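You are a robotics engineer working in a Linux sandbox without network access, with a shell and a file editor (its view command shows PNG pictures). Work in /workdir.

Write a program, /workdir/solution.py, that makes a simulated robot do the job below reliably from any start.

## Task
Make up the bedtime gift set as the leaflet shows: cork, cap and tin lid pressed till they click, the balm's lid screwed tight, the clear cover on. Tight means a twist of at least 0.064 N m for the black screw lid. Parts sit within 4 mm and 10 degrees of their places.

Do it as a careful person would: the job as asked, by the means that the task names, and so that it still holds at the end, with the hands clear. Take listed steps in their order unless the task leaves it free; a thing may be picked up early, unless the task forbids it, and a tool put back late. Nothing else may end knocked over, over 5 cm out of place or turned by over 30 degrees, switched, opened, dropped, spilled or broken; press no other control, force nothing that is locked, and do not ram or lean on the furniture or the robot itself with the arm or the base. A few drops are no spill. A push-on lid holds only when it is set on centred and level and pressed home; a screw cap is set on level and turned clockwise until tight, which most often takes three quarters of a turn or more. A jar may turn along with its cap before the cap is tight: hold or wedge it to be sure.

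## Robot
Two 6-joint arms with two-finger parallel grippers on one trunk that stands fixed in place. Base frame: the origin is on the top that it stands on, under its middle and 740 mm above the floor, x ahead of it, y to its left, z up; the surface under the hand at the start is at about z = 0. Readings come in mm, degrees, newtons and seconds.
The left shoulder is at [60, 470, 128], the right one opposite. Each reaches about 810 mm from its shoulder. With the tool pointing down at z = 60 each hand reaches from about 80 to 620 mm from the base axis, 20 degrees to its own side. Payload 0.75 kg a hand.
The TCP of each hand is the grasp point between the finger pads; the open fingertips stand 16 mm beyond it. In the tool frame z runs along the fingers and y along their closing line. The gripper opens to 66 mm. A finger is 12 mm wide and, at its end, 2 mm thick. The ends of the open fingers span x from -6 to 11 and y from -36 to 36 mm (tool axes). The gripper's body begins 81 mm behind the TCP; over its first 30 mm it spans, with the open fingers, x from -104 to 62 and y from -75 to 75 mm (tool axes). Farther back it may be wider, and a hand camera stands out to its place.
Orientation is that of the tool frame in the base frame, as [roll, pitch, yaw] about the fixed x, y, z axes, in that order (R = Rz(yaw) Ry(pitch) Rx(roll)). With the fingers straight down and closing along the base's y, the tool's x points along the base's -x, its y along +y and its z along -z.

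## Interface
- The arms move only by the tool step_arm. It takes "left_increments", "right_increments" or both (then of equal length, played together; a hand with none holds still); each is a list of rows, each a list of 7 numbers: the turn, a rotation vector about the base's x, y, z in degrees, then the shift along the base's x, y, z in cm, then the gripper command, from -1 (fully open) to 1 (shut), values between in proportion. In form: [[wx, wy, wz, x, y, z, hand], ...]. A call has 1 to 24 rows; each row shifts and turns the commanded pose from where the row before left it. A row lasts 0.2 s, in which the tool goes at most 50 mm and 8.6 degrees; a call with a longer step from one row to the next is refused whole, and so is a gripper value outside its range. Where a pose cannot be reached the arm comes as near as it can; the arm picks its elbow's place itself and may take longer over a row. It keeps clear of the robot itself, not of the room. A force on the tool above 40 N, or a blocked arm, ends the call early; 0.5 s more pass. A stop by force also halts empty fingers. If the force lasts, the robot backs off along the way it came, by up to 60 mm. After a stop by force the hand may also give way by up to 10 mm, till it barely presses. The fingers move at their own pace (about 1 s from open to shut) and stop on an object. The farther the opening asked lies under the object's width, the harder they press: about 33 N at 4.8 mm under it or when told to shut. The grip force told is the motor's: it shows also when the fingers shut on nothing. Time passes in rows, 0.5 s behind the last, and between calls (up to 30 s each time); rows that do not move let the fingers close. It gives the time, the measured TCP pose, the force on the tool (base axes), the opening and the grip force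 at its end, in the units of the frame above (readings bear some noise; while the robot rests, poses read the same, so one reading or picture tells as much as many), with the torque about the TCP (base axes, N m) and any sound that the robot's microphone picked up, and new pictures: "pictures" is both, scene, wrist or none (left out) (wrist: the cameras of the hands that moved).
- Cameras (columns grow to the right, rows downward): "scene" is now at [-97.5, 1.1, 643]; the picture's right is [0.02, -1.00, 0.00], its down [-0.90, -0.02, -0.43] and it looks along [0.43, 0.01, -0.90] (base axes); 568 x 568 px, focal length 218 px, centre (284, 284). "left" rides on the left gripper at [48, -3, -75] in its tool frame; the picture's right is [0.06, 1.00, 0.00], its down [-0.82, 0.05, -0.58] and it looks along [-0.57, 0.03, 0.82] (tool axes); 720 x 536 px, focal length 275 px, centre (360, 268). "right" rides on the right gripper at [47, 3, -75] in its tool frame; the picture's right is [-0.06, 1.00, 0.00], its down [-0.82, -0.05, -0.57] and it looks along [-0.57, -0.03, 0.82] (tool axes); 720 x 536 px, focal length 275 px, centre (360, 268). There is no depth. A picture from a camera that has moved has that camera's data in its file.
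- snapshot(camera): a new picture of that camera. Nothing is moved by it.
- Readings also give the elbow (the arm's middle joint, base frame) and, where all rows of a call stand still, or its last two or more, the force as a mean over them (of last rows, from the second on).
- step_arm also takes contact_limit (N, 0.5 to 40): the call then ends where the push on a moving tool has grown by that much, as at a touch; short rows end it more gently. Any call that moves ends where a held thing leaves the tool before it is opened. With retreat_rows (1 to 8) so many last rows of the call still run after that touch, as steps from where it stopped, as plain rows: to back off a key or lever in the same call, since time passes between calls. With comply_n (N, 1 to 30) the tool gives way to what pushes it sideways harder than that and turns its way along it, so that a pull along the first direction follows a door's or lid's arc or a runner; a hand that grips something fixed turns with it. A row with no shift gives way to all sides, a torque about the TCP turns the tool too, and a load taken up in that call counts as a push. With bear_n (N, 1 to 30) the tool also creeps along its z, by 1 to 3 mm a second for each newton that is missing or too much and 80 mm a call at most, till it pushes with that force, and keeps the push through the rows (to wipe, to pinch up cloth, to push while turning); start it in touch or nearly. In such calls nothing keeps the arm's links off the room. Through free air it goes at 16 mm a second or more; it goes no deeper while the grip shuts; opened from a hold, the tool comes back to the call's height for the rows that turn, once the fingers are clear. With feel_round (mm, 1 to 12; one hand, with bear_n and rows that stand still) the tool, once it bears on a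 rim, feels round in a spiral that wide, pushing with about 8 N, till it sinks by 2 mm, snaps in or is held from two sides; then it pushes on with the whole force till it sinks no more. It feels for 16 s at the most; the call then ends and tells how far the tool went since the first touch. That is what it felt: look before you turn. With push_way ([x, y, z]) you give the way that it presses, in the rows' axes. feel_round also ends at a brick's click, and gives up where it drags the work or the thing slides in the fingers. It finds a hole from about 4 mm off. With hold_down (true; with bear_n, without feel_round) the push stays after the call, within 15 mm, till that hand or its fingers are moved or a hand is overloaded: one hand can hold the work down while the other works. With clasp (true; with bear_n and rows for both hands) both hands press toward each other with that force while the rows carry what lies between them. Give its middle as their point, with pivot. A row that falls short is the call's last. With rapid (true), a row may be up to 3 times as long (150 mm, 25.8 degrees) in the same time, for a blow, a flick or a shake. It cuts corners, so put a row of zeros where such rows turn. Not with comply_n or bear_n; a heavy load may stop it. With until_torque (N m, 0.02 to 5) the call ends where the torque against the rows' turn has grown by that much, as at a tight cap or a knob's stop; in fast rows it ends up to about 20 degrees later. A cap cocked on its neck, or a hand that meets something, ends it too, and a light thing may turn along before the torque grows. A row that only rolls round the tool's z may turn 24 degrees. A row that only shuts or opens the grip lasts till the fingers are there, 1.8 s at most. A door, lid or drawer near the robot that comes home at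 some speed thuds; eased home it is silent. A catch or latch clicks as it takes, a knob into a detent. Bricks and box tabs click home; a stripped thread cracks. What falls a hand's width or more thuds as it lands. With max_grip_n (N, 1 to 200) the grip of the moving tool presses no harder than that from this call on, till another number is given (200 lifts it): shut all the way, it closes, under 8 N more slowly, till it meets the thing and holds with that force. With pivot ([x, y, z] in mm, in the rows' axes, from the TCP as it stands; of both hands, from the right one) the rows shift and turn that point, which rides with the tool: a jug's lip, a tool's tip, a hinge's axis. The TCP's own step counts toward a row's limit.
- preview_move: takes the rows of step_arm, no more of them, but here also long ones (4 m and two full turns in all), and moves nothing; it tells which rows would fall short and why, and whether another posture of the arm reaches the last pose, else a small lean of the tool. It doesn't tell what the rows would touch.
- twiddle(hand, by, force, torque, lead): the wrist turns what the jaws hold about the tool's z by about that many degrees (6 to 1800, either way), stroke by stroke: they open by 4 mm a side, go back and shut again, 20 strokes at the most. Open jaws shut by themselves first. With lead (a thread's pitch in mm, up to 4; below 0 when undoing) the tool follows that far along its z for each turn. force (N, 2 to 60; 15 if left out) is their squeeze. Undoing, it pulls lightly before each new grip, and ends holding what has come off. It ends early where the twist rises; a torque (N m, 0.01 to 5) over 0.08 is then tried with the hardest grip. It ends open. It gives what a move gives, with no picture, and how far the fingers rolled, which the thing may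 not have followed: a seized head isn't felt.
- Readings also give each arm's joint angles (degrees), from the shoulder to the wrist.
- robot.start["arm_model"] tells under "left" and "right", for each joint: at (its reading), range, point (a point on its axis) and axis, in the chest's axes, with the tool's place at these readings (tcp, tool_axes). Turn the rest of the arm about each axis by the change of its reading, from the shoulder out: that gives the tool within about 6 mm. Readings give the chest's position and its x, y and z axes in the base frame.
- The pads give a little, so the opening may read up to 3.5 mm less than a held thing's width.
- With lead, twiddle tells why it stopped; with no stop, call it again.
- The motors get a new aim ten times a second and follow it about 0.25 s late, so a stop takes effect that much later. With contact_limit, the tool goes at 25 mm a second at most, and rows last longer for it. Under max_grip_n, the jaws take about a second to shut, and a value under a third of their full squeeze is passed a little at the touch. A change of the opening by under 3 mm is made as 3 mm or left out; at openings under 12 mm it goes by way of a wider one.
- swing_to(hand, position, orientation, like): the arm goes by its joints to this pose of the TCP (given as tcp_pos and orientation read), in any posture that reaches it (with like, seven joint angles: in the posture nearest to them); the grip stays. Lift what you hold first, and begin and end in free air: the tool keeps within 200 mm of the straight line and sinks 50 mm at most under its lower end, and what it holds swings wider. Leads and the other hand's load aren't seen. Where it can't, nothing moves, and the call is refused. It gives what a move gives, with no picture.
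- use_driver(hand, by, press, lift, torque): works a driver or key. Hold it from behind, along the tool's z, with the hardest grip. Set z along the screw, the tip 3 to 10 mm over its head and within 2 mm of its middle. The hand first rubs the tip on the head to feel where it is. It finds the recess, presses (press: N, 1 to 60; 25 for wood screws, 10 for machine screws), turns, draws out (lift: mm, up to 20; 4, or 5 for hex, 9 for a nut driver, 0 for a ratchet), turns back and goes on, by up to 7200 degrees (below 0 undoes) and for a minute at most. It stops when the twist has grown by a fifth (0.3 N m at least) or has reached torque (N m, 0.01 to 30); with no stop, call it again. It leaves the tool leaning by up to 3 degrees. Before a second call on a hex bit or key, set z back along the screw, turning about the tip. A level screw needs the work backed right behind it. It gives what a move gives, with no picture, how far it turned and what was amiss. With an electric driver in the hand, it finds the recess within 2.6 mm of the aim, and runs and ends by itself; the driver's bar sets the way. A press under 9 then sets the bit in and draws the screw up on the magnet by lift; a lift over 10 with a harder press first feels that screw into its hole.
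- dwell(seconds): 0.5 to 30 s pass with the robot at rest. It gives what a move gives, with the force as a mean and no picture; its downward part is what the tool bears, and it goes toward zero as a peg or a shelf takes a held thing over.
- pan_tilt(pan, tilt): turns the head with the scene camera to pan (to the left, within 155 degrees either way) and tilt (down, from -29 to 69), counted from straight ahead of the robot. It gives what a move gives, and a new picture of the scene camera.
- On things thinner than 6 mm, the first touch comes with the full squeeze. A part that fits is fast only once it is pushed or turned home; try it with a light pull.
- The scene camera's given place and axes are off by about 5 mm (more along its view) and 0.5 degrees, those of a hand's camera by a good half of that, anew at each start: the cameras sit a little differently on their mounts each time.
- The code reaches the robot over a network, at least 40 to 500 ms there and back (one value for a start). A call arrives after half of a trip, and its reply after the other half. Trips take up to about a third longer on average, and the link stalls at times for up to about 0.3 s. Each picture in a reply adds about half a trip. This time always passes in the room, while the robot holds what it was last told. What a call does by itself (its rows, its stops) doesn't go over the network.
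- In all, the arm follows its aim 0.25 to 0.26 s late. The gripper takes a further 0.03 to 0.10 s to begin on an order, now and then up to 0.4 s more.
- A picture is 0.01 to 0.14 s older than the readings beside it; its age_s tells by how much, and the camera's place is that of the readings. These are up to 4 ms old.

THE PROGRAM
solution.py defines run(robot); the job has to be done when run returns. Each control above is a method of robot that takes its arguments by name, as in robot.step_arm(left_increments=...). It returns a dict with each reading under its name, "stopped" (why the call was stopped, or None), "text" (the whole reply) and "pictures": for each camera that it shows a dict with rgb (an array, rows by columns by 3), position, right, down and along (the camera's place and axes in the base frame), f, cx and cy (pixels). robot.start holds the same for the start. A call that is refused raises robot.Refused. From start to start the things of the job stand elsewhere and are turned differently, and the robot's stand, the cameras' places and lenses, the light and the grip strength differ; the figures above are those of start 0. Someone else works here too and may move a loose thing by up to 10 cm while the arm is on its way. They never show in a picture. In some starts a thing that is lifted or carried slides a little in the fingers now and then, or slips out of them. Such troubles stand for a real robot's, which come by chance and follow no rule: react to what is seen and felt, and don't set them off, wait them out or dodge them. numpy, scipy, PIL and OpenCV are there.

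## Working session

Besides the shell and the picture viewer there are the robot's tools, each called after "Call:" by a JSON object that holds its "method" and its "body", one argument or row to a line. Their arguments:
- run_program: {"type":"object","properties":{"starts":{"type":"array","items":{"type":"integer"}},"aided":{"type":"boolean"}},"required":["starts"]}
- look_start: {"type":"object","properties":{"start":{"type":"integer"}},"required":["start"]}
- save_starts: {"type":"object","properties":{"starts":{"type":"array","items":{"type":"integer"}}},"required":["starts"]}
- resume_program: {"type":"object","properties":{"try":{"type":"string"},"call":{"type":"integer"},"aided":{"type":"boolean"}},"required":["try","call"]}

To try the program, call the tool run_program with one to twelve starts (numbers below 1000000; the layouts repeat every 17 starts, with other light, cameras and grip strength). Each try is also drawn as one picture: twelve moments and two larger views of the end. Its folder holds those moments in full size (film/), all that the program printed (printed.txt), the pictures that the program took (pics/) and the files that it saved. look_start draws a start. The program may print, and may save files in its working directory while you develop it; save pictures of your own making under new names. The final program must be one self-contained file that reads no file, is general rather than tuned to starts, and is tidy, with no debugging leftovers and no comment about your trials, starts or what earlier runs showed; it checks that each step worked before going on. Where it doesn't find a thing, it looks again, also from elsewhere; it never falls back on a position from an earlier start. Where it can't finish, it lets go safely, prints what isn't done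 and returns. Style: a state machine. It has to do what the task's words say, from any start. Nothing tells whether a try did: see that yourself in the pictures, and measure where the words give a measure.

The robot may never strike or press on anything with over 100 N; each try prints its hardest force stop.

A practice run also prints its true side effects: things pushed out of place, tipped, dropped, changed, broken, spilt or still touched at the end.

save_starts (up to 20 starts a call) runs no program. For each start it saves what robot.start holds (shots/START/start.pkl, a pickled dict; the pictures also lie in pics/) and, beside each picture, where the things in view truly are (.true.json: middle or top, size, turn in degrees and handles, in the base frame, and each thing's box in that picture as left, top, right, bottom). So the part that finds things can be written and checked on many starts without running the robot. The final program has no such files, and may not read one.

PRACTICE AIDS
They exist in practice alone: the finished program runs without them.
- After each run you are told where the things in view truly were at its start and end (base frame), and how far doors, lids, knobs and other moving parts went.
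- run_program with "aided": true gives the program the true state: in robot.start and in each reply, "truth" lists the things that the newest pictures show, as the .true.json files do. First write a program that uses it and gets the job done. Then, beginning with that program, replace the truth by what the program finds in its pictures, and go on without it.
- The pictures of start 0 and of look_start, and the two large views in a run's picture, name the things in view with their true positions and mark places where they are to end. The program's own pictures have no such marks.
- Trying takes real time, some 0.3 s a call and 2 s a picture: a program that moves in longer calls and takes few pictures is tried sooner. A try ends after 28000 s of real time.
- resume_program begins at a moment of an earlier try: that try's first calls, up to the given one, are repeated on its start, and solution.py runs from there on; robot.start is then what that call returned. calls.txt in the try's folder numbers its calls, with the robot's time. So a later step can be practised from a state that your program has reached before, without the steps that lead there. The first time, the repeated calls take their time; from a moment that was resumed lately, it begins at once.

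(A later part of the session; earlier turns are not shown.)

View /workdir/tmp/a.png

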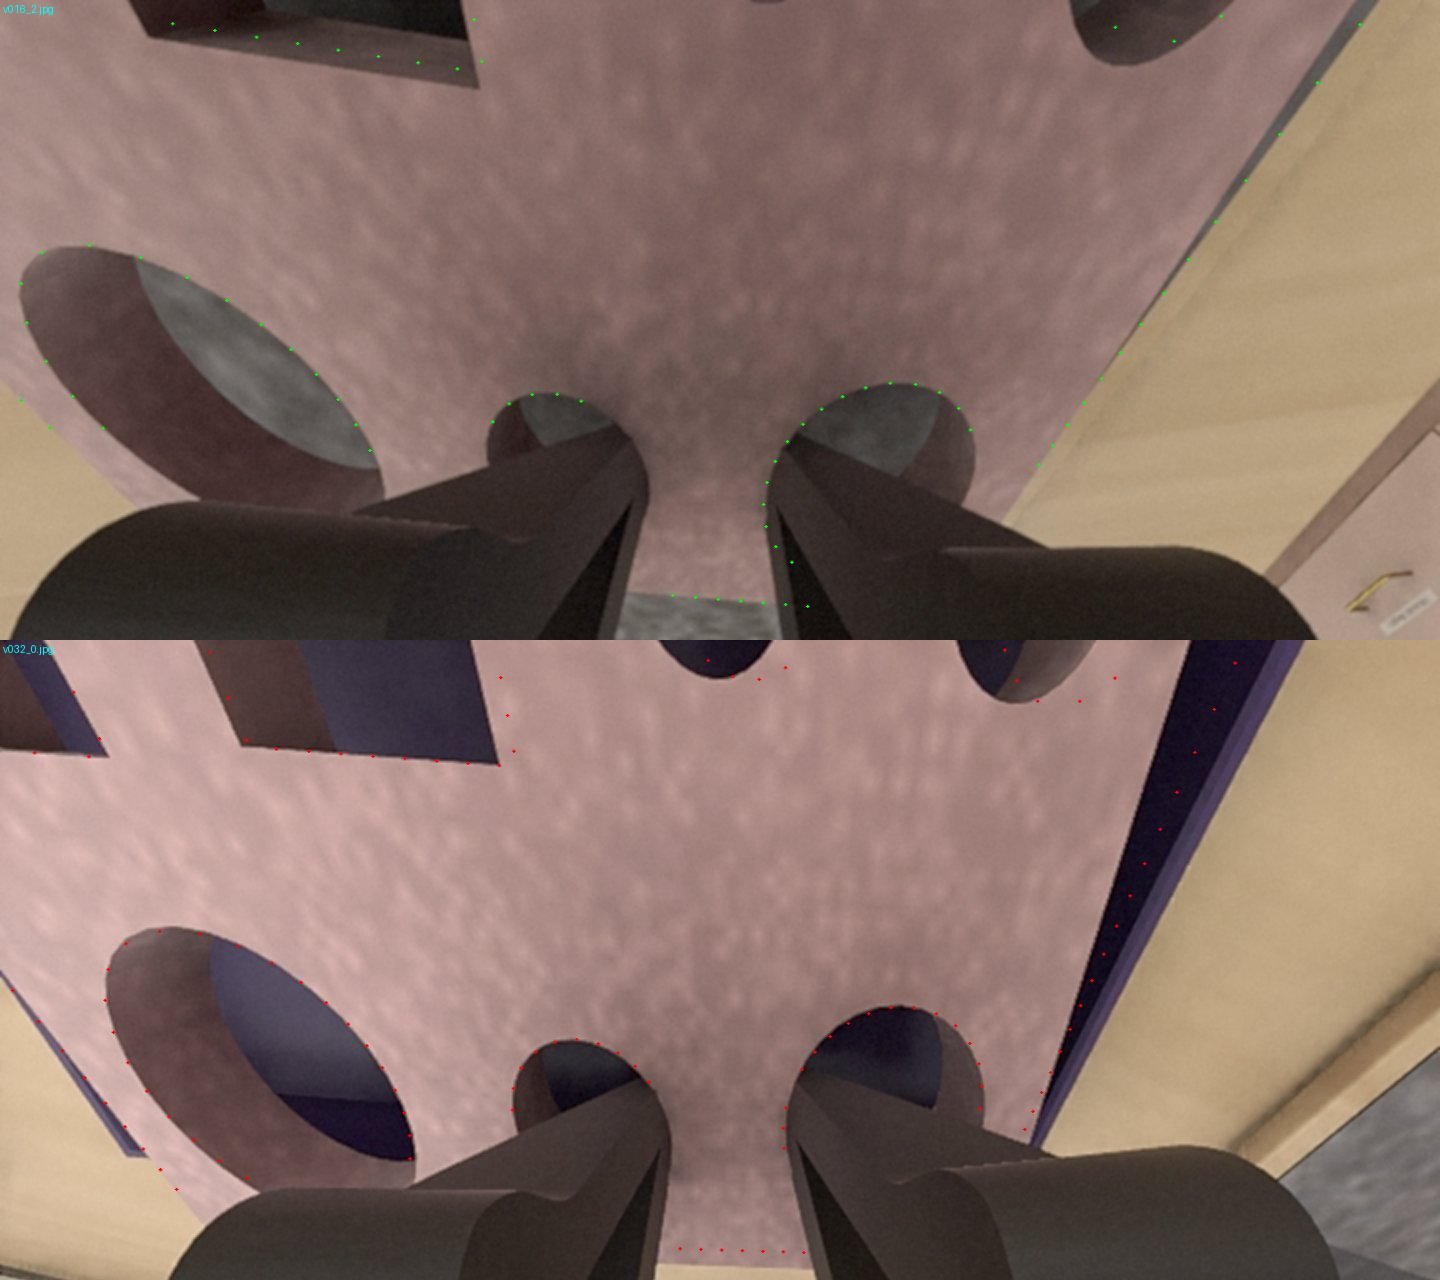

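```bash
cd /workdir; wc -l src/*.py dev/*.py
```

```text
   102 src/a_geom.py
   128 src/b_shapes.py
   166 src/c_belief.py
   127 src/d_parts.py
   210 src/e_view.py
   208 src/f_arm.py
   213 src/g_world.py
   152 src/h_plan.py
   415 src/i_job.py
    30 dev/an1.py
     9 dev/an10.py
     8 dev/an11.py
    13 dev/an12.py
     7 dev/an13.py
    11 dev/an2.py
    10 dev/an3.py
    28 dev/an4.py
    10 dev/an5.py
     7 dev/an6.py
    14 dev/an7.py
    15 dev/an8.py
     5 dev/an9.py
   105 dev/ba.py
    33 dev/ba_box.py
    16 dev/ba_cover.py
    44 dev/ba_cover2.py
    25 dev/ba_fing.py
    47 dev/ba_fing2.py
    25 dev/ba_foam.py
    60 dev/ba_goods.py
    40 dev/c1.py
    22 dev/d1.py
    11 dev/d2.py
    32 dev/d3.py
   160 dev/exp1.py
    35 dev/exp2.py
    28 dev/exp3.py
    44 dev/fake.py
    28 dev/j1.py
     7 dev/j2.py
    13 dev/j3.py
    12 dev/j4.py
    13 dev/j5.py
     8 dev/j6.py
     6 dev/j7.py
    14 dev/k1.py
    12 dev/k2.py
    24 dev/kin.py
   145 dev/l2.py
    22 dev/ld.py
    31 dev/lib0.py
    31 dev/lib1.py
    73 dev/lib2.py
     4 dev/main.py
    16 dev/mont.py
    16 dev/off.py
    13 dev/plot.py
    17 dev/rect.py
    34 dev/t1.py
    26 dev/t2.py
    12 dev/t3.py
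    11 dev/t4.py
    21 dev/t5.py
    20 dev/tab.py
   114 dev/trace.py
  3358 total
```

```bash
cd /workdir; cat src/a_geom.py src/b_shapes.py src/c_belief.py
```

```text
from functools import lru_cache

import cv2
import numpy as np
from scipy.spatial import ConvexHull
from scipy.spatial.transform import Rotation


# ---------------------------------------------------------------- geometry

def rot(w):
    """Rotation matrix of a rotation vector (radians)."""
    return cv2.Rodrigues(np.asarray(w, float))[0]


def rotvec(R):
    return Rotation.from_matrix(R).as_rotvec()


def skew(v):
    return np.array([[0, -v[2], v[1]], [v[2], 0, -v[0]], [-v[1], v[0], 0]])


def frame(R=None, p=(0, 0, 0)):
    T = np.eye(4)
    if R is not None:
        T[:3, :3] = R
    T[:3, 3] = p
    return T


def inv(T):
    return frame(T[:3, :3].T, -T[:3, :3].T @ T[:3, 3])


def shift(x, y, z):
    return frame(None, (x, y, z))


def turn(axis, degrees):
    return frame(rot(np.eye(3)["xyz".index(axis)] * np.radians(degrees)))


def apply(T, points):
    return np.asarray(points, float) @ T[:3, :3].T + T[:3, 3]


def nudge(T, d):
    """T shifted by d[:3] and turned by d[3:] about its own origin, in the outer axes."""
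    return frame(rot(d[3:]) @ T[:3, :3], T[:3, 3] + d[:3])


def gap(A, B):
    """The nudge that takes B to A."""
    return np.r_[A[:3, 3] - B[:3, 3], rotvec(A[:3, :3] @ B[:3, :3].T)]


def moved(T, d):
    """T shifted by d[:3] and turned by d[3:], in its own axes."""
    return T @ frame(rot(d[3:]), d[:3])


def motion(A, B):
    """The move that takes B to A."""
    return gap(inv(B) @ A, np.eye(4))


def adjoint(T):
    """Takes a small move in the axes of T to the same move in the outer axes."""
    A = np.zeros((6, 6))
    A[:3, :3] = A[3:, 3:] = T[:3, :3]
    A[:3, 3:] = skew(T[:3, 3]) @ T[:3, :3]
    return A


def doubt(mm, degrees):
    """The covariance of a pose, from its spread along and about the three axes."""
    return np.diag(np.r_[np.ones(3) * mm, np.ones(3) * np.radians(degrees)] ** 2 + 1e-12)


def yaw_of(T):
    return np.degrees(np.arctan2(T[1, 0], T[0, 0]))


def tilt_of(T):
    return np.degrees(np.arccos(np.clip(T[2, 2], -1, 1)))


def upright(x, y, z, yaw=0.0):
    return shift(x, y, z) @ turn("z", yaw)


def wrap(degrees, period=360.0):
    return (degrees + period / 2) % period - period / 2


def norm(v):
    return float(np.linalg.norm(v))


DOWN = frame(np.diag([-1.0, 1.0, -1.0]))


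# ---------------------------------------------------------------- shapes

class Solid:
    """A convex body. Its outline counts as a line only if it is given a colour."""

    def __init__(self, corners, colour=None):
        self.corners = np.asarray(corners, float)
        self.colour = colour
        hull = ConvexHull(self.corners)
        self.faces = hull.equations
        self.planes = np.unique(np.round(self.faces, 4), axis=0)
        edges = [(*np.delete(face, k), i, j)
                 for i, face in enumerate(hull.simplices) for k, j in enumerate(hull.neighbors[i])
                 if i < j and self.faces[i, :3] @ self.faces[j, :3] < 0.99999]
        self.edges = np.array(edges)
        self.middle = (self.corners.min(0) + self.corners.max(0)) / 2
        self.radius = np.linalg.norm(self.corners - self.middle, axis=1).max()

    def outline(self, eye):
        """The segments of its silhouette as seen from eye."""
        front = self.faces[:, :3] @ eye + self.faces[:, 3] > 0
        rim = self.edges[front[self.edges[:, 2]] != front[self.edges[:, 3]]]
        return self.corners[rim[:, :2]]

    def crosses(self, eye, points, grow, beyond=1.0):
        """Which rays from eye to the points (prolonged by the factor beyond) meet it."""
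        rays = points - eye
        to_middle = self.middle - eye
        miss = np.linalg.norm(np.cross(rays, to_middle), axis=1) / np.linalg.norm(rays, axis=1)
        near = miss < self.radius + abs(grow)
        start = self.planes[:, :3] @ eye + self.planes[:, 3] - grow
        slope = rays[near] @ self.planes[:, :3].T
        at = -start / np.where(np.abs(slope) < 1e-9, 1e-9, slope)
        enter = np.where(slope < 0, at, 0).max(1, initial=0)
        leave = np.where(slope >= 0, at, beyond).min(1, initial=beyond)
        near[near] = enter < leave
        return near

    def distance(self, points):
        return (points @ self.planes[:, :3].T + self.planes[:, 3]).max(1)


class Shape:
    """Convex solids, whose outlines show in a picture, and marks: other lines that show."""

    def __init__(self, solids, marks=(), period=0, bulk=None):
        self.solids = solids
        self.bulk = bulk or solids  # what the hands have to keep clear of
        self.marks = np.vstack(marks) if marks else np.zeros((0, 2, 3))
        self.period = period  # the least turn that leaves it the same; 0 for a round thing
        self.corners = np.vstack([s.corners for s in self.bulk])
        self.height = self.corners[:, 2].max()
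        self.radius = np.linalg.norm(self.corners[:, :2], axis=1).max()

    def core(self):
        """Points well inside the first solid, however the shape is turned."""
        low, high = self.solids[0].corners.min(0), self.solids[0].corners.max(0)
        width = (high - low)[:2].min()
        return np.vstack([circle(r * width, low[2] + z * (high - low)[2], n=7)
                          for r, z in ((0.36, 0.2), (0.18, 0.55), (0.36, 0.9))])

    def mapped(self, T):
        """The shape, moved or squashed."""
        return Shape([Solid(apply(T, s.corners), s.colour) for s in self.solids],
                     [apply(T, self.marks)], self.period)

    def hides(self, eye, points, grow):
        return np.any([s.crosses(eye, points, grow) for s in self.solids], axis=0)

    def edges(self, eye, step):
        """Points, step radians apart, on the lines seen from eye, and the lines' ways there."""
        points, ways = spread(self.marks, eye, step)
        found = [(points, ways, ~self.hides(eye, points, -0.2))]
        for solid in (s for s in self.solids if s.colour):
            points, ways = spread(solid.outline(eye), eye, step)
            seen = np.ones(len(points), bool)
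            for other in self.solids:
                if other is not solid:
                    same = other.colour == solid.colour
                    seen &= ~other.crosses(eye, points, 0.2, 9.0 if same else 1.0)
            found.append((points, ways, seen))
        return np.vstack([p[s] for p, _, s in found]), np.vstack([w[s] for _, w, s in found])


def spread(segments, eye, step):
    spans = segments[:, 1] - segments[:, 0]
    rays = segments.mean(1) - eye
    angles = np.linalg.norm(np.cross(spans, rays), axis=1) / (rays ** 2).sum(1) + 1e-12
    ends = np.cumsum(angles)
    at = np.arange(step / 2, angles.sum(), step)
    i = np.minimum(np.searchsorted(ends, at), len(ends) - 1)
    points = segments[i, 1] - spans[i] * ((ends[i] - at) / angles[i])[:, None]
    return points, spans[i] / np.linalg.norm(spans[i], axis=1)[:, None]


def circle(r, z, x=0.0, y=0.0, n=40):
    a = np.arange(n) * 2 * np.pi / n
    return np.c_[x + r * np.cos(a), y + r * np.sin(a), np.full(n, z)]


def oblong(a, b, z, x=0.0, y=0.0, r=0.0):
    """The corners of a rectangle of a by b, rounded by r."""
    return np.array([(x + sx * (a / 2 - r) + r * np.cos(t), y + sy * (b / 2 - r) + r * np.sin(t), z)
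                     for k, (sx, sy) in enumerate([(1, 1), (-1, 1), (-1, -1), (1, -1)])
                     for t in (k + np.linspace(0, 1, 4 if r else 1)) * np.pi / 2])


def loop(points):
    return np.stack([points, np.roll(points, -1, axis=0)], axis=1)


def lathe(colour, *profile):
    return Solid(np.vstack([circle(r, z) for r, z in profile]), colour)


def bar(start, end, radius):
    """A rough rod between two points."""
    knob = radius * np.vstack([np.eye(3), -np.eye(3), oblong(1.2, 1.2, 0.6), oblong(1.2, 1.2, -0.6)])
    return Solid(np.vstack([start + knob, end + knob]))


def block(colour, a, b, low, high, r=0.0):
    rings = [oblong(a - 2 * inset, b - 2 * inset, z, r=max(r - inset, 0))
             for inset, rise in ([(r, 0), (0.3 * r, 0.3 * r), (0, r)] if r else [(0, 0)])
             for z in (low + rise, high - rise)]
    return Solid(np.vstack(rings), colour)



# ---------------------------------------------------------------- what is known of all poses

JOINTS = [0, 1, 3, 4, 5, 6]


class Chain:
    """The kinematics of one arm."""

    def __init__(self, start, side):
        model = start["arm_model"][side]
        chest = frame(np.array(start["chest axes"]).T, start["chest position"])
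        axes = np.array(model["axis"])[JOINTS] @ chest[:3, :3].T
        self.axes = axes / np.linalg.norm(axes, axis=1)[:, None]
        self.points = apply(chest, np.array(model["point"])[JOINTS])
        self.at = np.radians(model["at"])[JOINTS]
        self.limits = np.radians(model["range"])[JOINTS]
        self.tool = chest @ frame(rot(rotvec(np.array(model["tool_axes"]).T)), model["tcp"])
        self.shoulder, elbow, wrist = self.points[[1, 2, 4]]
        self.wrist = apply(inv(self.tool), wrist)
        self.span = norm(elbow - self.shoulder) + norm(wrist - elbow)

    def forward(self, q):
        """The tool's pose, and its gap per radian of each joint."""
        T, axes, points = np.eye(4), [], []
        for axis, point, angle in zip(self.axes, self.points, q - self.at):
            axes.append(T[:3, :3] @ axis)
            points.append(apply(T, point))
            R = rot(axis * angle)
            T = T @ frame(R, point - R @ point)
        T = T @ self.tool
        axes = np.array(axes)
        return T, np.vstack([np.cross(axes, T[:3, 3] - np.array(points)).T, axes.T])

    def inverse(self, goal, q):
        """The joint angles near q that reach the goal, or None."""
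        for _ in range(30):
            T, J = self.forward(q)
            step = np.linalg.lstsq(J, gap(goal, T), rcond=1e-7)[0]
            size = np.abs(step).max()
            q = q + step * min(1.0, 0.4 / max(size, 1e-9))
            if size < 2e-4:
                return q
        return None

    def stretch(self, goal):
        """How far the arm has to be stretched for the goal; 1 is straight."""
        return norm(apply(goal, self.wrist) - self.shoulder) / self.span


class Body:
    """Something whose pose on its parent (or in the base frame) is to be estimated."""

    def __init__(self, parent=None, value=None):
        self.parent, self.value = parent, value
        self.slot = None

    def pose(self):
        return self.parent.pose() @ self.value if self.parent else self.value

    def twists(self):
        return adjoint(self.pose())

    def corrected(self, value, error):
        return moved(value, error)


class Joints(Body):
    """An arm's end. Its value is the joints' error: six fixed parts and six that grow with load."""

    def __init__(self, chain):
        super().__init__()
        self.chain = chain
        self.read(chain.at)

    def read(self, q):
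        self.q, self.levers, self.memory = q, self.levers_at(q), (None, None)

    def levers_at(self, q):
        T, J = self.chain.forward(q)
        return (J[2] + np.cross(J[3:].T, -100 * T[:3, 2])[:, 2]) / 1000

    def error_at(self, q):
        return self.value[:6] + self.value[6:] * self.levers_at(q)

    def forward(self):
        angles = self.q + self.value[:6] + self.value[6:] * self.levers
        if not np.array_equal(angles, self.memory[0]):
            self.memory = angles, self.chain.forward(angles)
        return self.memory[1]

    def pose(self):
        return self.forward()[0]

    def twists(self):
        T, J = self.forward()
        return adjoint(frame(None, T[:3, 3])) @ np.hstack([J, J * self.levers])

    def corrected(self, value, error):
        return value + error


class Belief:
    """An iterated Kalman filter over a tree of bodies."""

    def __init__(self):
        self.bodies = []
        self.P = np.zeros((0, 0))

    def put(self, body, parent, value, covariance):
        """Gives the body a new place, forgetting what was known of it."""
        if body.slot is None:
            body.slot = slice(len(self.P), len(self.P) + len(covariance))
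            self.bodies.append(body)
            self.P = np.pad(self.P, (0, len(covariance)))
        body.parent, body.value = parent, value
        self.P[body.slot, :] = self.P[:, body.slot] = 0
        self.P[body.slot, body.slot] = covariance
        return body

    def loosen(self, body, covariance):
        self.P[body.slot, body.slot] += covariance

    def fade(self, body, kept, covariance):
        """Lets a body that strays about its parent with that covariance stray anew."""
        body.value = moved(np.eye(4), kept * motion(body.value, np.eye(4)))
        self.P[body.slot, :] *= kept
        self.P[:, body.slot] *= kept
        self.loosen(body, (1 - kept ** 2) * covariance)

    def relation(self, body, other):
        """The pose of body on other, and its move per error of the state."""
        H = np.zeros((6, len(self.P)))
        for link, sign in ((body, 1), (other, -1)):
            while link:
                H[:, link.slot] += sign * link.twists()
                link = link.parent
        pose = body.pose()
        return inv(other.pose()) @ pose if other else pose, adjoint(inv(pose)) @ H

    def guess(self, body, other):
        """The pose of body on other, and its covariance."""
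        pose, H = self.relation(body, other)
        return pose, H @ self.P @ H.T + doubt(0, 0)

    def hand_over(self, body, parent):
        """From now on the body rides on another parent."""
        value, H = self.relation(body, parent)
        F = np.eye(len(self.P))
        F[body.slot] = H
        self.P = F @ self.P @ F.T
        body.parent, body.value = parent, value

    def observe(self, body, other, pose, information, pull=np.zeros(6)):
        """Takes in a measurement whose cost at moved(pose, d) is d'information d/2 - pull'd."""
        before = [b.value for b in self.bodies]
        error = np.zeros(len(self.P))
        for _ in range(3):
            now, H = self.relation(body, other)
            gain = self.P @ H.T @ np.linalg.inv(np.eye(6) + information @ H @ self.P @ H.T)
            error = gain @ (pull + information @ (H @ error - motion(now, pose)))
            for b, value in zip(self.bodies, before):
                b.value = b.corrected(value, error[b.slot])
        self.P -= gain @ information @ H @ self.P
        self.P = (self.P + self.P.T) / 2
```

```bash
cd /workdir; cat src/d_parts.py src/e_view.py
```

```text
# ---------------------------------------------------------------- the parts of the set

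def slab(colour, a, b, low, high, x=0.0, y=0.0):
    return Solid(np.vstack([oblong(a, b, z, x, y) for z in (low, high)]), colour)


def posts(a, b, low, high):
    return np.stack([oblong(a, b, low), oblong(a, b, high)], axis=1)


def roll_on(colour):
    return Shape([lathe(colour, (10, 0), (11, 1), (11, 46), (10.4, 69.4), (9.8, 70))],
                 [loop(circle(10.2, 70))])


def board(a, b):
    return Shape([slab(None, a, b, 0, BOARD_TOP)], [loop(oblong(a - 16, b - 16, BOARD_TOP))], period=180)


def clear_cover():
    """The glass shows by its edges alone; the ribbon and the bow are solid."""
    t = np.arange(16) * np.pi / 8
    out = (1 + np.cos(t)) / 2
    solids = [block("gold", 20, 18, 100.5, 121.3, 4.2), slab("gold", 16.2, 211, 101.4, 101.9)]
    for s in (1, -1):
        solids.append(slab("gold", 16.2, 0.5, 0, 101.9, y=s * 105.4))
        solids.append(Solid(np.vstack([
            np.c_[k * (6.8 + 5.6 * out), s * (6 + 38.2 * out), 112.3 + 7.5 * np.sin(t)]
            for k in (1, -1)]), "gold"))
    return Shape(solids, [loop(oblong(140, 209.6, 101.5)), posts(140, 209.6, 0, 101.5)],
                 period=180, bulk=solids + [slab(None, 144, 214, 0, 101.5)])


FLOOR, BOX_TOP, FOAM_TOP, BOARD_TOP = 6.0, 34.0, 20.0, 12.0

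# Where the leaflet has each thing, on the foam: x to the back, y to the left.
HOLES = {"salts jar": (31, 66), "mist bottle": (34, 2), "candle tin": (30, -63),
         "purple roll-on": (-37, 76), "green roll-on": (-37, 33),
         "balm jar": (-35, -19), "tea caddy": (-35, -73)}

SHAPES = {
    "box": Shape(
        [slab(None, 148, 218, 0, FLOOR)]
        + [slab(None, 3.1, 206.4, 0, BOX_TOP, x=s * 66.65) for s in (1, -1)]
        + [slab(None, 136.4, 3.1, 0, BOX_TOP, y=s * 101.65) for s in (1, -1)],
        [loop(oblong(148, 218, z)) for z in (0, FLOOR)]
        + [loop(oblong(a, a + 70, z)) for a in (136.4, 130.2) for z in (FLOOR, BOX_TOP)]
        + [posts(136.4, 206.4, FLOOR, BOX_TOP)], period=180),
    "foam": Shape(
        [slab(None, 128, 198, 0, FOAM_TOP)],
        [loop(oblong(128, 198, z)) for z in (0, FOAM_TOP)]
        + [loop(circle(r, FOAM_TOP, *HOLES[name])) for name, r in (
            ("salts jar", 21.6), ("mist bottle", 16.6), ("candle tin", 25.6),
            ("purple roll-on", 11.7), ("green roll-on", 11.7))]
        + [loop(oblong(37.5, 37.5, FOAM_TOP, *HOLES["balm jar"])),
           loop(oblong(41.5, 29.5, FOAM_TOP, *HOLES["tea caddy"]))], period=360),
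    "cover": clear_cover(),
    "goods board": board(280, 250),
    "packaging board": board(335, 250),
    "leaflet": Shape(
        [Solid(np.vstack([oblong(1, 420, z, x) for x, z in ((-76, 0), (-73, 0), (77, 264))]), "paper")],
        period=360, bulk=[slab(None, 17, 420, 0, 29.5 * k + 25, x=17 * k - 68) for k in range(9)]),
    "salts jar": Shape([lathe("pale", (18.6, 0), (21, 2.4), (21, 51.3), (18.1, 57)),
                        lathe("pale", (18.1, 57), (18.1, 64))], [loop(circle(14.25, 64))]),
    "mist bottle": Shape([lathe("blue", (13.5, 0), (16, 2.5), (16, 66), (11.5, 72.4)),
                          lathe("gold", (9.1, 72.4), (9.1, 82.3)),
                          lathe(None, (6, 82.3), (6, 90))], [loop(circle(6.1, 90))]),
    "candle tin": Shape([lathe("copper", (23.3, 0), (25, 1.7), (25, 41.3)),
                         lathe("copper", (23.1, 41.3), (23.1, 48))], [loop(circle(22.2, 48))]),
    "purple roll-on": roll_on("purple"),
    "green roll-on": roll_on("green"),
    "balm jar": Shape([block("yellow", 36, 36, 0, 37.2, 3.4),
                       lathe("yellow", (13.7, 37.2), (13.7, 44.5))],
                      [loop(circle(11.4, 44.5))], period=90),
    "tea caddy": Shape([block("teal", 40, 28, 0, 53, 2.3), block(None, 40, 28, 51, 60, 2.3)],
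                       [loop(oblong(38.6, 25.8, 60, r=1))], period=180),
    "cork": Shape([lathe("cork", (13.5, 0), (13.7, 7.8)),
                   lathe("cork", (18.1, 7.8), (18.1, 19.7), (17.3, 20.5))]),
    "spray cap": Shape([lathe("white", (12.5, 0), (12.5, 24), (11.5, 25))]),
    "tin lid": Shape([lathe("copper", (26, 0), (26, 11), (25, 12))]),
    "screw lid": Shape([lathe("black", (17, 0), (17, 12.5), (16.5, 13))]),
}

# The ranges of hue (degrees), saturation and brightness.
COLOURS = {
    "purple": ((235, 320), (0.2, 1), (0, 1)), "blue": ((200, 250), (0.15, 1), (0, 1)),
    "teal": ((150, 205), (0.2, 1), (0, 1)), "green": ((80, 155), (0.2, 1), (0, 1)),
    "yellow": ((33, 60), (0.42, 1), (0, 1)), "brown": ((22, 40), (0.4, 1), (0, 0.9)),
    "copper": ((8, 28), (0.42, 1), (0, 1)), "pink": ((-20, 22), (0.12, 0.55), (0.3, 1)),
    "white": ((0, 360), (0, 0.28), (0.45, 1)), "grey": ((0, 360), (0, 0.3), (0, 0.48)),
}

# The colours that a thing shows, and their least share of it; large and tall things come first.
TINTS = {
    "box": (("purple",), 0.3), "packaging board": (("grey",), 0.2), "goods board": (("grey",), 0.3),
    "leaflet": (("white", "pink"), 0.3), "foam": (("pink",), 0.3), "cover": (("yellow", "brown"), 0.6),
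    "mist bottle": (("blue",), 0.15), "green roll-on": (("green",), 0.3),
    "purple roll-on": (("purple",), 0.3), "salts jar": (("white", "pink"), 0.5),
    "tea caddy": (("teal", "white"), 0.5), "candle tin": (("copper", "white", "green"), 0.5),
    "balm jar": (("yellow",), 0.15), "spray cap": (("white",), 0.35), "cork": (("brown",), 0.55),
    "tin lid": (("copper",), 0.6), "screw lid": (("grey",), 0.6),
}


@lru_cache(maxsize=None)
def fingers(opening):
    """The fingers, in the tool frame, with the edges of them that the hand's camera sees."""
    blade = [(7.9, 0, 17.06), (-1.1, 0, 17.06), (7.9, 2.3, 17.06), (-1.1, 2.3, 17.06),
             (9.2, 0.4, 13), (9.2, 3.95, 13), (-2.9, 0.4, 13), (-2.9, 3.95, 13),
             (16.9, 4.1, -25), (16.9, 20.3, -25), (-16.6, 20.3, -25),
             (-23.8, 6.1, -45), (-23.8, 29, -45), (20, 6.1, -45), (20, 29, -45)]
    root = [(x, y, z) for x in (-30, 23) for y in (5, 60) for z in (-40, -81)]
    lines = [[(6.5, -0.07, 17.06), (0.3, -0.07, 17.06)],
             [(9.2, 3.95, 13), (16.9, 20.31, -25)], [(-2.89, 0.39, 13), (-23.77, 6.11, -45)]]
    sides = [lambda p, s=s: (np.array(p) + (0, opening / 2, 0)) * (1, s, 1) for s in (1, -1)]
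    return Shape([Solid(side(p)) for side in sides for p in (blade, root)],
                 [side(lines) for side in sides], period=360)


class Part(Body):
    def __init__(self, name, shape):
        super().__init__()
        self.name, self.shape = name, shape
        self.looks = shape  # differs from the shape while the fingers squash it
        self.trust = 0.0  # how well pictures have borne out its place; 0 if it is missing


# ---------------------------------------------------------------- matching shapes to pictures

def camera_pose(picture):
    axes = np.array([picture["right"], picture["down"], picture["along"]]).T
    return frame(rot(rotvec(axes)), picture["position"])


def sample(image, at):
    """The image's values at these pixel positions; zero outside it."""
    at = np.asarray(at, np.float32)
    flat = at.reshape(-1, 2)
    rows = np.pad(flat, ((0, -len(flat) % 256 or 256), (0, 0))).reshape(-1, 256, 2)
    values = cv2.remap(image, rows, None, cv2.INTER_LINEAR)
    return values.reshape(-1, *image.shape[2:])[:len(flat)].reshape(at.shape[:-1] + image.shape[2:])


class Match:
    """A pose of a shape in a camera's axes, and how the picture bears it out."""

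    def __init__(self, pose, seen=0.0, support=0.0, information=None, pull=None, surprise=0.0):
        self.pose = pose
        self.seen = seen  # the share of its lines that is in sight
        self.support = support  # the share of those that lies on edges of the picture
        self.information, self.pull, self.surprise = information, pull, surprise
        self.merit = support - 0.004 * surprise


class View:
    """One picture, with the body of the camera that took it."""

    def __init__(self, picture, camera):
        self.camera = camera
        self.rgb = picture["rgb"]
        self.f = picture["f"]
        self.centre = np.array([picture["cx"], picture["cy"]]) - 0.5
        self.size = np.array(self.rgb.shape[1::-1])
        self.image = cv2.GaussianBlur(self.rgb.astype(np.float32), (0, 0), 0.6)
        tone = np.log(cv2.GaussianBlur(self.image, (0, 0), 0.6) + 25)
        gx, gy = cv2.Sobel(tone, -1, 1, 0) / 8, cv2.Sobel(tone, -1, 0, 1) / 8
        xx, yy, xy = ((a * b) @ np.ones(3, np.float32) for a, b in ((gx, gx), (gy, gy), (gx, gy)))
        self.grain = {0: np.dstack([xx - yy, 2 * xy]) / (xx + yy + np.float32(0.035 ** 2))[..., None]}

    def project(self, points):
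        return self.f * points[..., :2] / np.maximum(points[..., 2:], 1) + self.centre

    def agreement(self, pixels, normals, blur):
        """Near 1 where an edge runs across the normal, near -1 where one runs along it."""
        if blur not in self.grain:
            self.grain[blur] = cv2.GaussianBlur(self.grain[0], (0, 0), blur) * max(1, 0.6 * blur)
        nx, ny = normals[..., 0], normals[..., 1]
        grain = sample(self.grain[blur], pixels)
        return grain[..., 0] * (nx * nx - ny * ny) + grain[..., 1] * 2 * nx * ny

    def shown(self, pose, points, blockers):
        """Which points of a thing at this pose are in the picture and not hidden."""
        points = apply(pose, points)
        pixels = self.project(points)
        free = (points[:, 2] > 15) & ((pixels > 4) & (pixels < self.size - 5)).all(1)
        for shape, place in blockers:
            free[free] = ~shape.hides(place[:3, 3], apply(place, points[free]), 0.6)
        return free

    def lines(self, shape, pose, blockers, most=320):
        """Points on the shape's lines that are in sight, the lines' ways, and the share in sight."""
        eye = inv(pose)[:3, 3]
        step = 2.5 * max(1, shape.radius * self.f / norm(eye) / 70) / self.f
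        points, ways = shape.edges(eye, step)
        keep = np.flatnonzero(self.shown(pose, points, blockers))
        seen = len(keep) / len(points) if len(keep) >= 14 else 0.0
        keep = keep[np.linspace(0, len(keep) - 1, min(most, len(keep))).astype(int)]
        return points[keep], ways[keep], seen

    def trace(self, pose, points, ways):
        """The points' pixels, the lines' normals there, and the pixels' moves per move of the pose."""
        seen = apply(pose, points)
        lens = np.zeros((len(seen), 2, 3))
        lens[:, 0, 0] = lens[:, 1, 1] = 1
        lens[:, :, 2] = -seen[:, :2] / seen[:, 2:]
        by_shift = (lens * (self.f / seen[:, 2])[:, None, None]) @ pose[:3, :3]
        along = np.einsum("nij,nj->ni", by_shift, ways)
        along /= np.linalg.norm(along, axis=1)[:, None] + 1e-9
        moves = np.concatenate([by_shift, np.cross(points[:, None], by_shift)], axis=2)
        return self.project(seen), along[:, ::-1] * (1, -1), moves

    def snap(self, pixels, normals, reach):
        """How far along the normals the nearest clear edges lie, and how clear they are."""
        steps = np.arange(-reach - 1, reach + 1.01, 0.5)
        across = pixels[:, None] + normals[:, None] * steps[:, None]
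        beside = normals[:, None, ::-1] * (1.3, -1.3)
        colours = sum(sample(self.image, across + k * beside) for k in (-1, 0, 1)) / 3
        slope = np.linalg.norm(colours[:, 2:] - colours[:, :-2], axis=2)
        left, middle, right = slope[:, :-2], slope[:, 1:-1], slope[:, 2:]
        steps = steps[2:-2]
        merit = np.sqrt(middle) * (middle >= left) * (middle > right) * np.exp(-(steps / reach) ** 2)
        best = np.arange(len(pixels)), merit.argmax(1)
        a, b, c = left[best], middle[best], right[best]
        offsets = steps[best[1]] + 0.5 * np.clip(0.5 * (a - c) / (a - 2 * b + c - 1e-6), -0.5, 0.5)
        return offsets, (merit[best] > 0) * b ** 2 / (b ** 2 + 6.0 ** 2)

    def candidates(self, shape, pose, covariance, blockers):
        """The few poses within the doubt whose lines lie best on edges of the picture."""
        points, ways, seen = self.lines(shape, pose, blockers, most=110)
        if not seen:
            return []
        pixels, normals, moves = self.trace(pose, points, ways)
        root = np.linalg.cholesky(covariance)
        across = np.einsum("ni,nij->nj", normals, moves) @ root
        _, reach, axes = np.linalg.svd(across / np.sqrt(len(points)), full_matrices=False)
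        if reach[0] < 0.7:
            return [pose]
        basis = root @ axes.T * (reach > 0.15)
        if not shape.period:
            basis[5] = 0
        flow = (moves @ basis).reshape(-1, 6).astype(np.float32)
        dice = np.random.default_rng(0)
        best, width = np.zeros((1, 6)), np.full(6, 1.5)
        for blur in [b for b in (4, 2) if reach[0] > 1.5 * b] + [1]:
            tries = best[dice.integers(len(best), size=1500)] + dice.normal(size=(1500, 6)) * width
            tries = np.vstack([best, tries])
            shifted = pixels + (tries.astype(np.float32) @ flow.T).reshape(len(tries), -1, 2)
            score = self.agreement(shifted, normals, blur).mean(1) - 0.004 * (tries ** 2).sum(1)
            best = tries[distinct(tries * reach, score, 1.5 * blur, 12 if blur > 1 else 3)]
            width = np.minimum(0.6 * blur / (reach + 1e-9), 0.7)
        return [moved(pose, basis @ b) for b in best]

    def polish(self, shape, pose, expected, covariance, blockers):
        """Settles the pose on the picture's edges, held by what was expected."""
        stiffness = np.linalg.inv(covariance)
        for reach, renew in ((3.5, True), (2.5, False), (2, True), (1.5, False)):
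            if renew:
                points, ways, seen = self.lines(shape, pose, blockers)
                if not seen:
                    return Match(pose)
            pixels, normals, moves = self.trace(pose, points, ways)
            offsets, clarity = self.snap(pixels, normals, reach)
            A = np.einsum("ni,nij->nj", normals, moves)
            astray, step = motion(pose, expected), np.zeros(6)
            for _ in range(4):
                misses = offsets - A @ step
                weights = clarity / (1 + (misses / (0.25 * reach)) ** 2) / 0.3 ** 2 * min(1, 40 / len(A))
                information = A.T @ (A * weights[:, None])
                step = np.linalg.solve(information + stiffness,
                                       A.T @ (weights * offsets) - stiffness @ astray)
            pose = moved(pose, step)
        misses = offsets - A @ step
        agreement = np.clip(self.agreement(pixels + moves @ step, normals, 0), 0, 1)
        support = np.mean(np.sqrt(agreement) * np.exp(-(misses / 0.9) ** 2) * (clarity > 0))
        return Match(pose, seen, support, information, A.T @ (weights * misses),
                     (astray + step) @ stiffness @ (astray + step))

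    def match(self, shape, expected, covariance, blockers):
        matches = [self.polish(shape, pose, expected, covariance, blockers)
                   for pose in self.candidates(shape, expected, covariance, blockers)]
        return max(matches, key=lambda m: m.merit, default=Match(expected))

    def narrowed(self, shape, pose, covariance, within):
        """The covariance, given that the shape lies within so many pixels of the right place."""
        moves = self.trace(pose, shape.corners, shape.corners)[2].reshape(-1, 6)
        return np.linalg.inv(np.linalg.inv(covariance) + moves.T @ moves / len(moves) / within ** 2)

    def tinted(self, colours):
        """1 where the picture has one of these colours."""
        hue, saturation, brightness = cv2.split(cv2.cvtColor(self.image / 255, cv2.COLOR_RGB2HSV))
        masks = [((hue - h[0]) % 360 <= h[1] - h[0]) & (s[0] <= saturation) & (saturation <= s[1])
                 & (v[0] <= brightness) & (brightness <= v[1] + 0.01)
                 for h, s, v in (COLOURS[colour] for colour in colours)]
        return np.float32(np.any(masks, axis=0))

    def floor(self, height, step):
        """The points at that height, in the base frame, that every step-th pixel looks at."""
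        eye = self.camera.pose()
        pixels = np.mgrid[:self.size[0]:step, :self.size[1]:step].reshape(2, -1).T
        rays = np.c_[(pixels - self.centre) / self.f, np.ones(len(pixels))] @ eye[:3, :3].T
        rays = rays[rays[:, 2] < -0.3]
        return eye[:3, 3] + rays * (height - eye[2, 3]) / rays[:, 2:]

    def sweep(self, shape, tints, spots, yaws, blockers):
        """The poses, of these spots and yaws, at which the shape's colours and lines show best."""
        base, core = inv(self.camera.pose()), shape.core()
        colours, least = tints
        shares = sample(self.tinted(colours), self.project(apply(base, spots[:, None] + core))).mean(1)
        fitting = shares >= least
        fitting[fitting] = self.shown(base, spots[fitting] + core[-7:].mean(0), blockers)
        spots, shares = spots[fitting], shares[fitting]
        reach, found = max(35, 0.6 * shape.radius), []
        for middle in spots[distinct(spots, shares, reach, 60 if shape.radius < 50 else 6)]:
            near = spots[np.linalg.norm(spots - middle, axis=1) < reach]
            steps = np.float32((near - middle) @ base[:3, :3].T)[:, None]
            for yaw in yaws:
                pose = base @ upright(*middle, yaw)
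                points, ways, seen = self.lines(shape, pose, blockers, most=70)
                if seen > 0.2:
                    normals = self.trace(pose, points, ways)[1]
                    pixels = self.project(np.float32(apply(pose, points)) + steps)
                    scores = self.agreement(pixels, normals, 2).mean(1) * min(1, 0.4 + seen)
                    found.append((*near[scores.argmax()], yaw, scores.max()))
        found = np.reshape(found, (-1, 5))
        places = found[:, :4] * (1, 1, 1, np.radians(shape.radius))
        return [upright(*found[i, :4]) for i in distinct(places, found[:, 4], 0.25 * shape.radius, 4)]


def distinct(points, scores, apart, count):
    """The indices of the best points that lie at least so far from one another."""
    scores, chosen = np.array(scores, float), []
    while len(chosen) < count and len(scores) and scores.max() > -np.inf:
        chosen.append(scores.argmax())
        scores[np.linalg.norm(points - points[chosen[-1]], axis=1) < apart] = -np.inf
    return chosen
```

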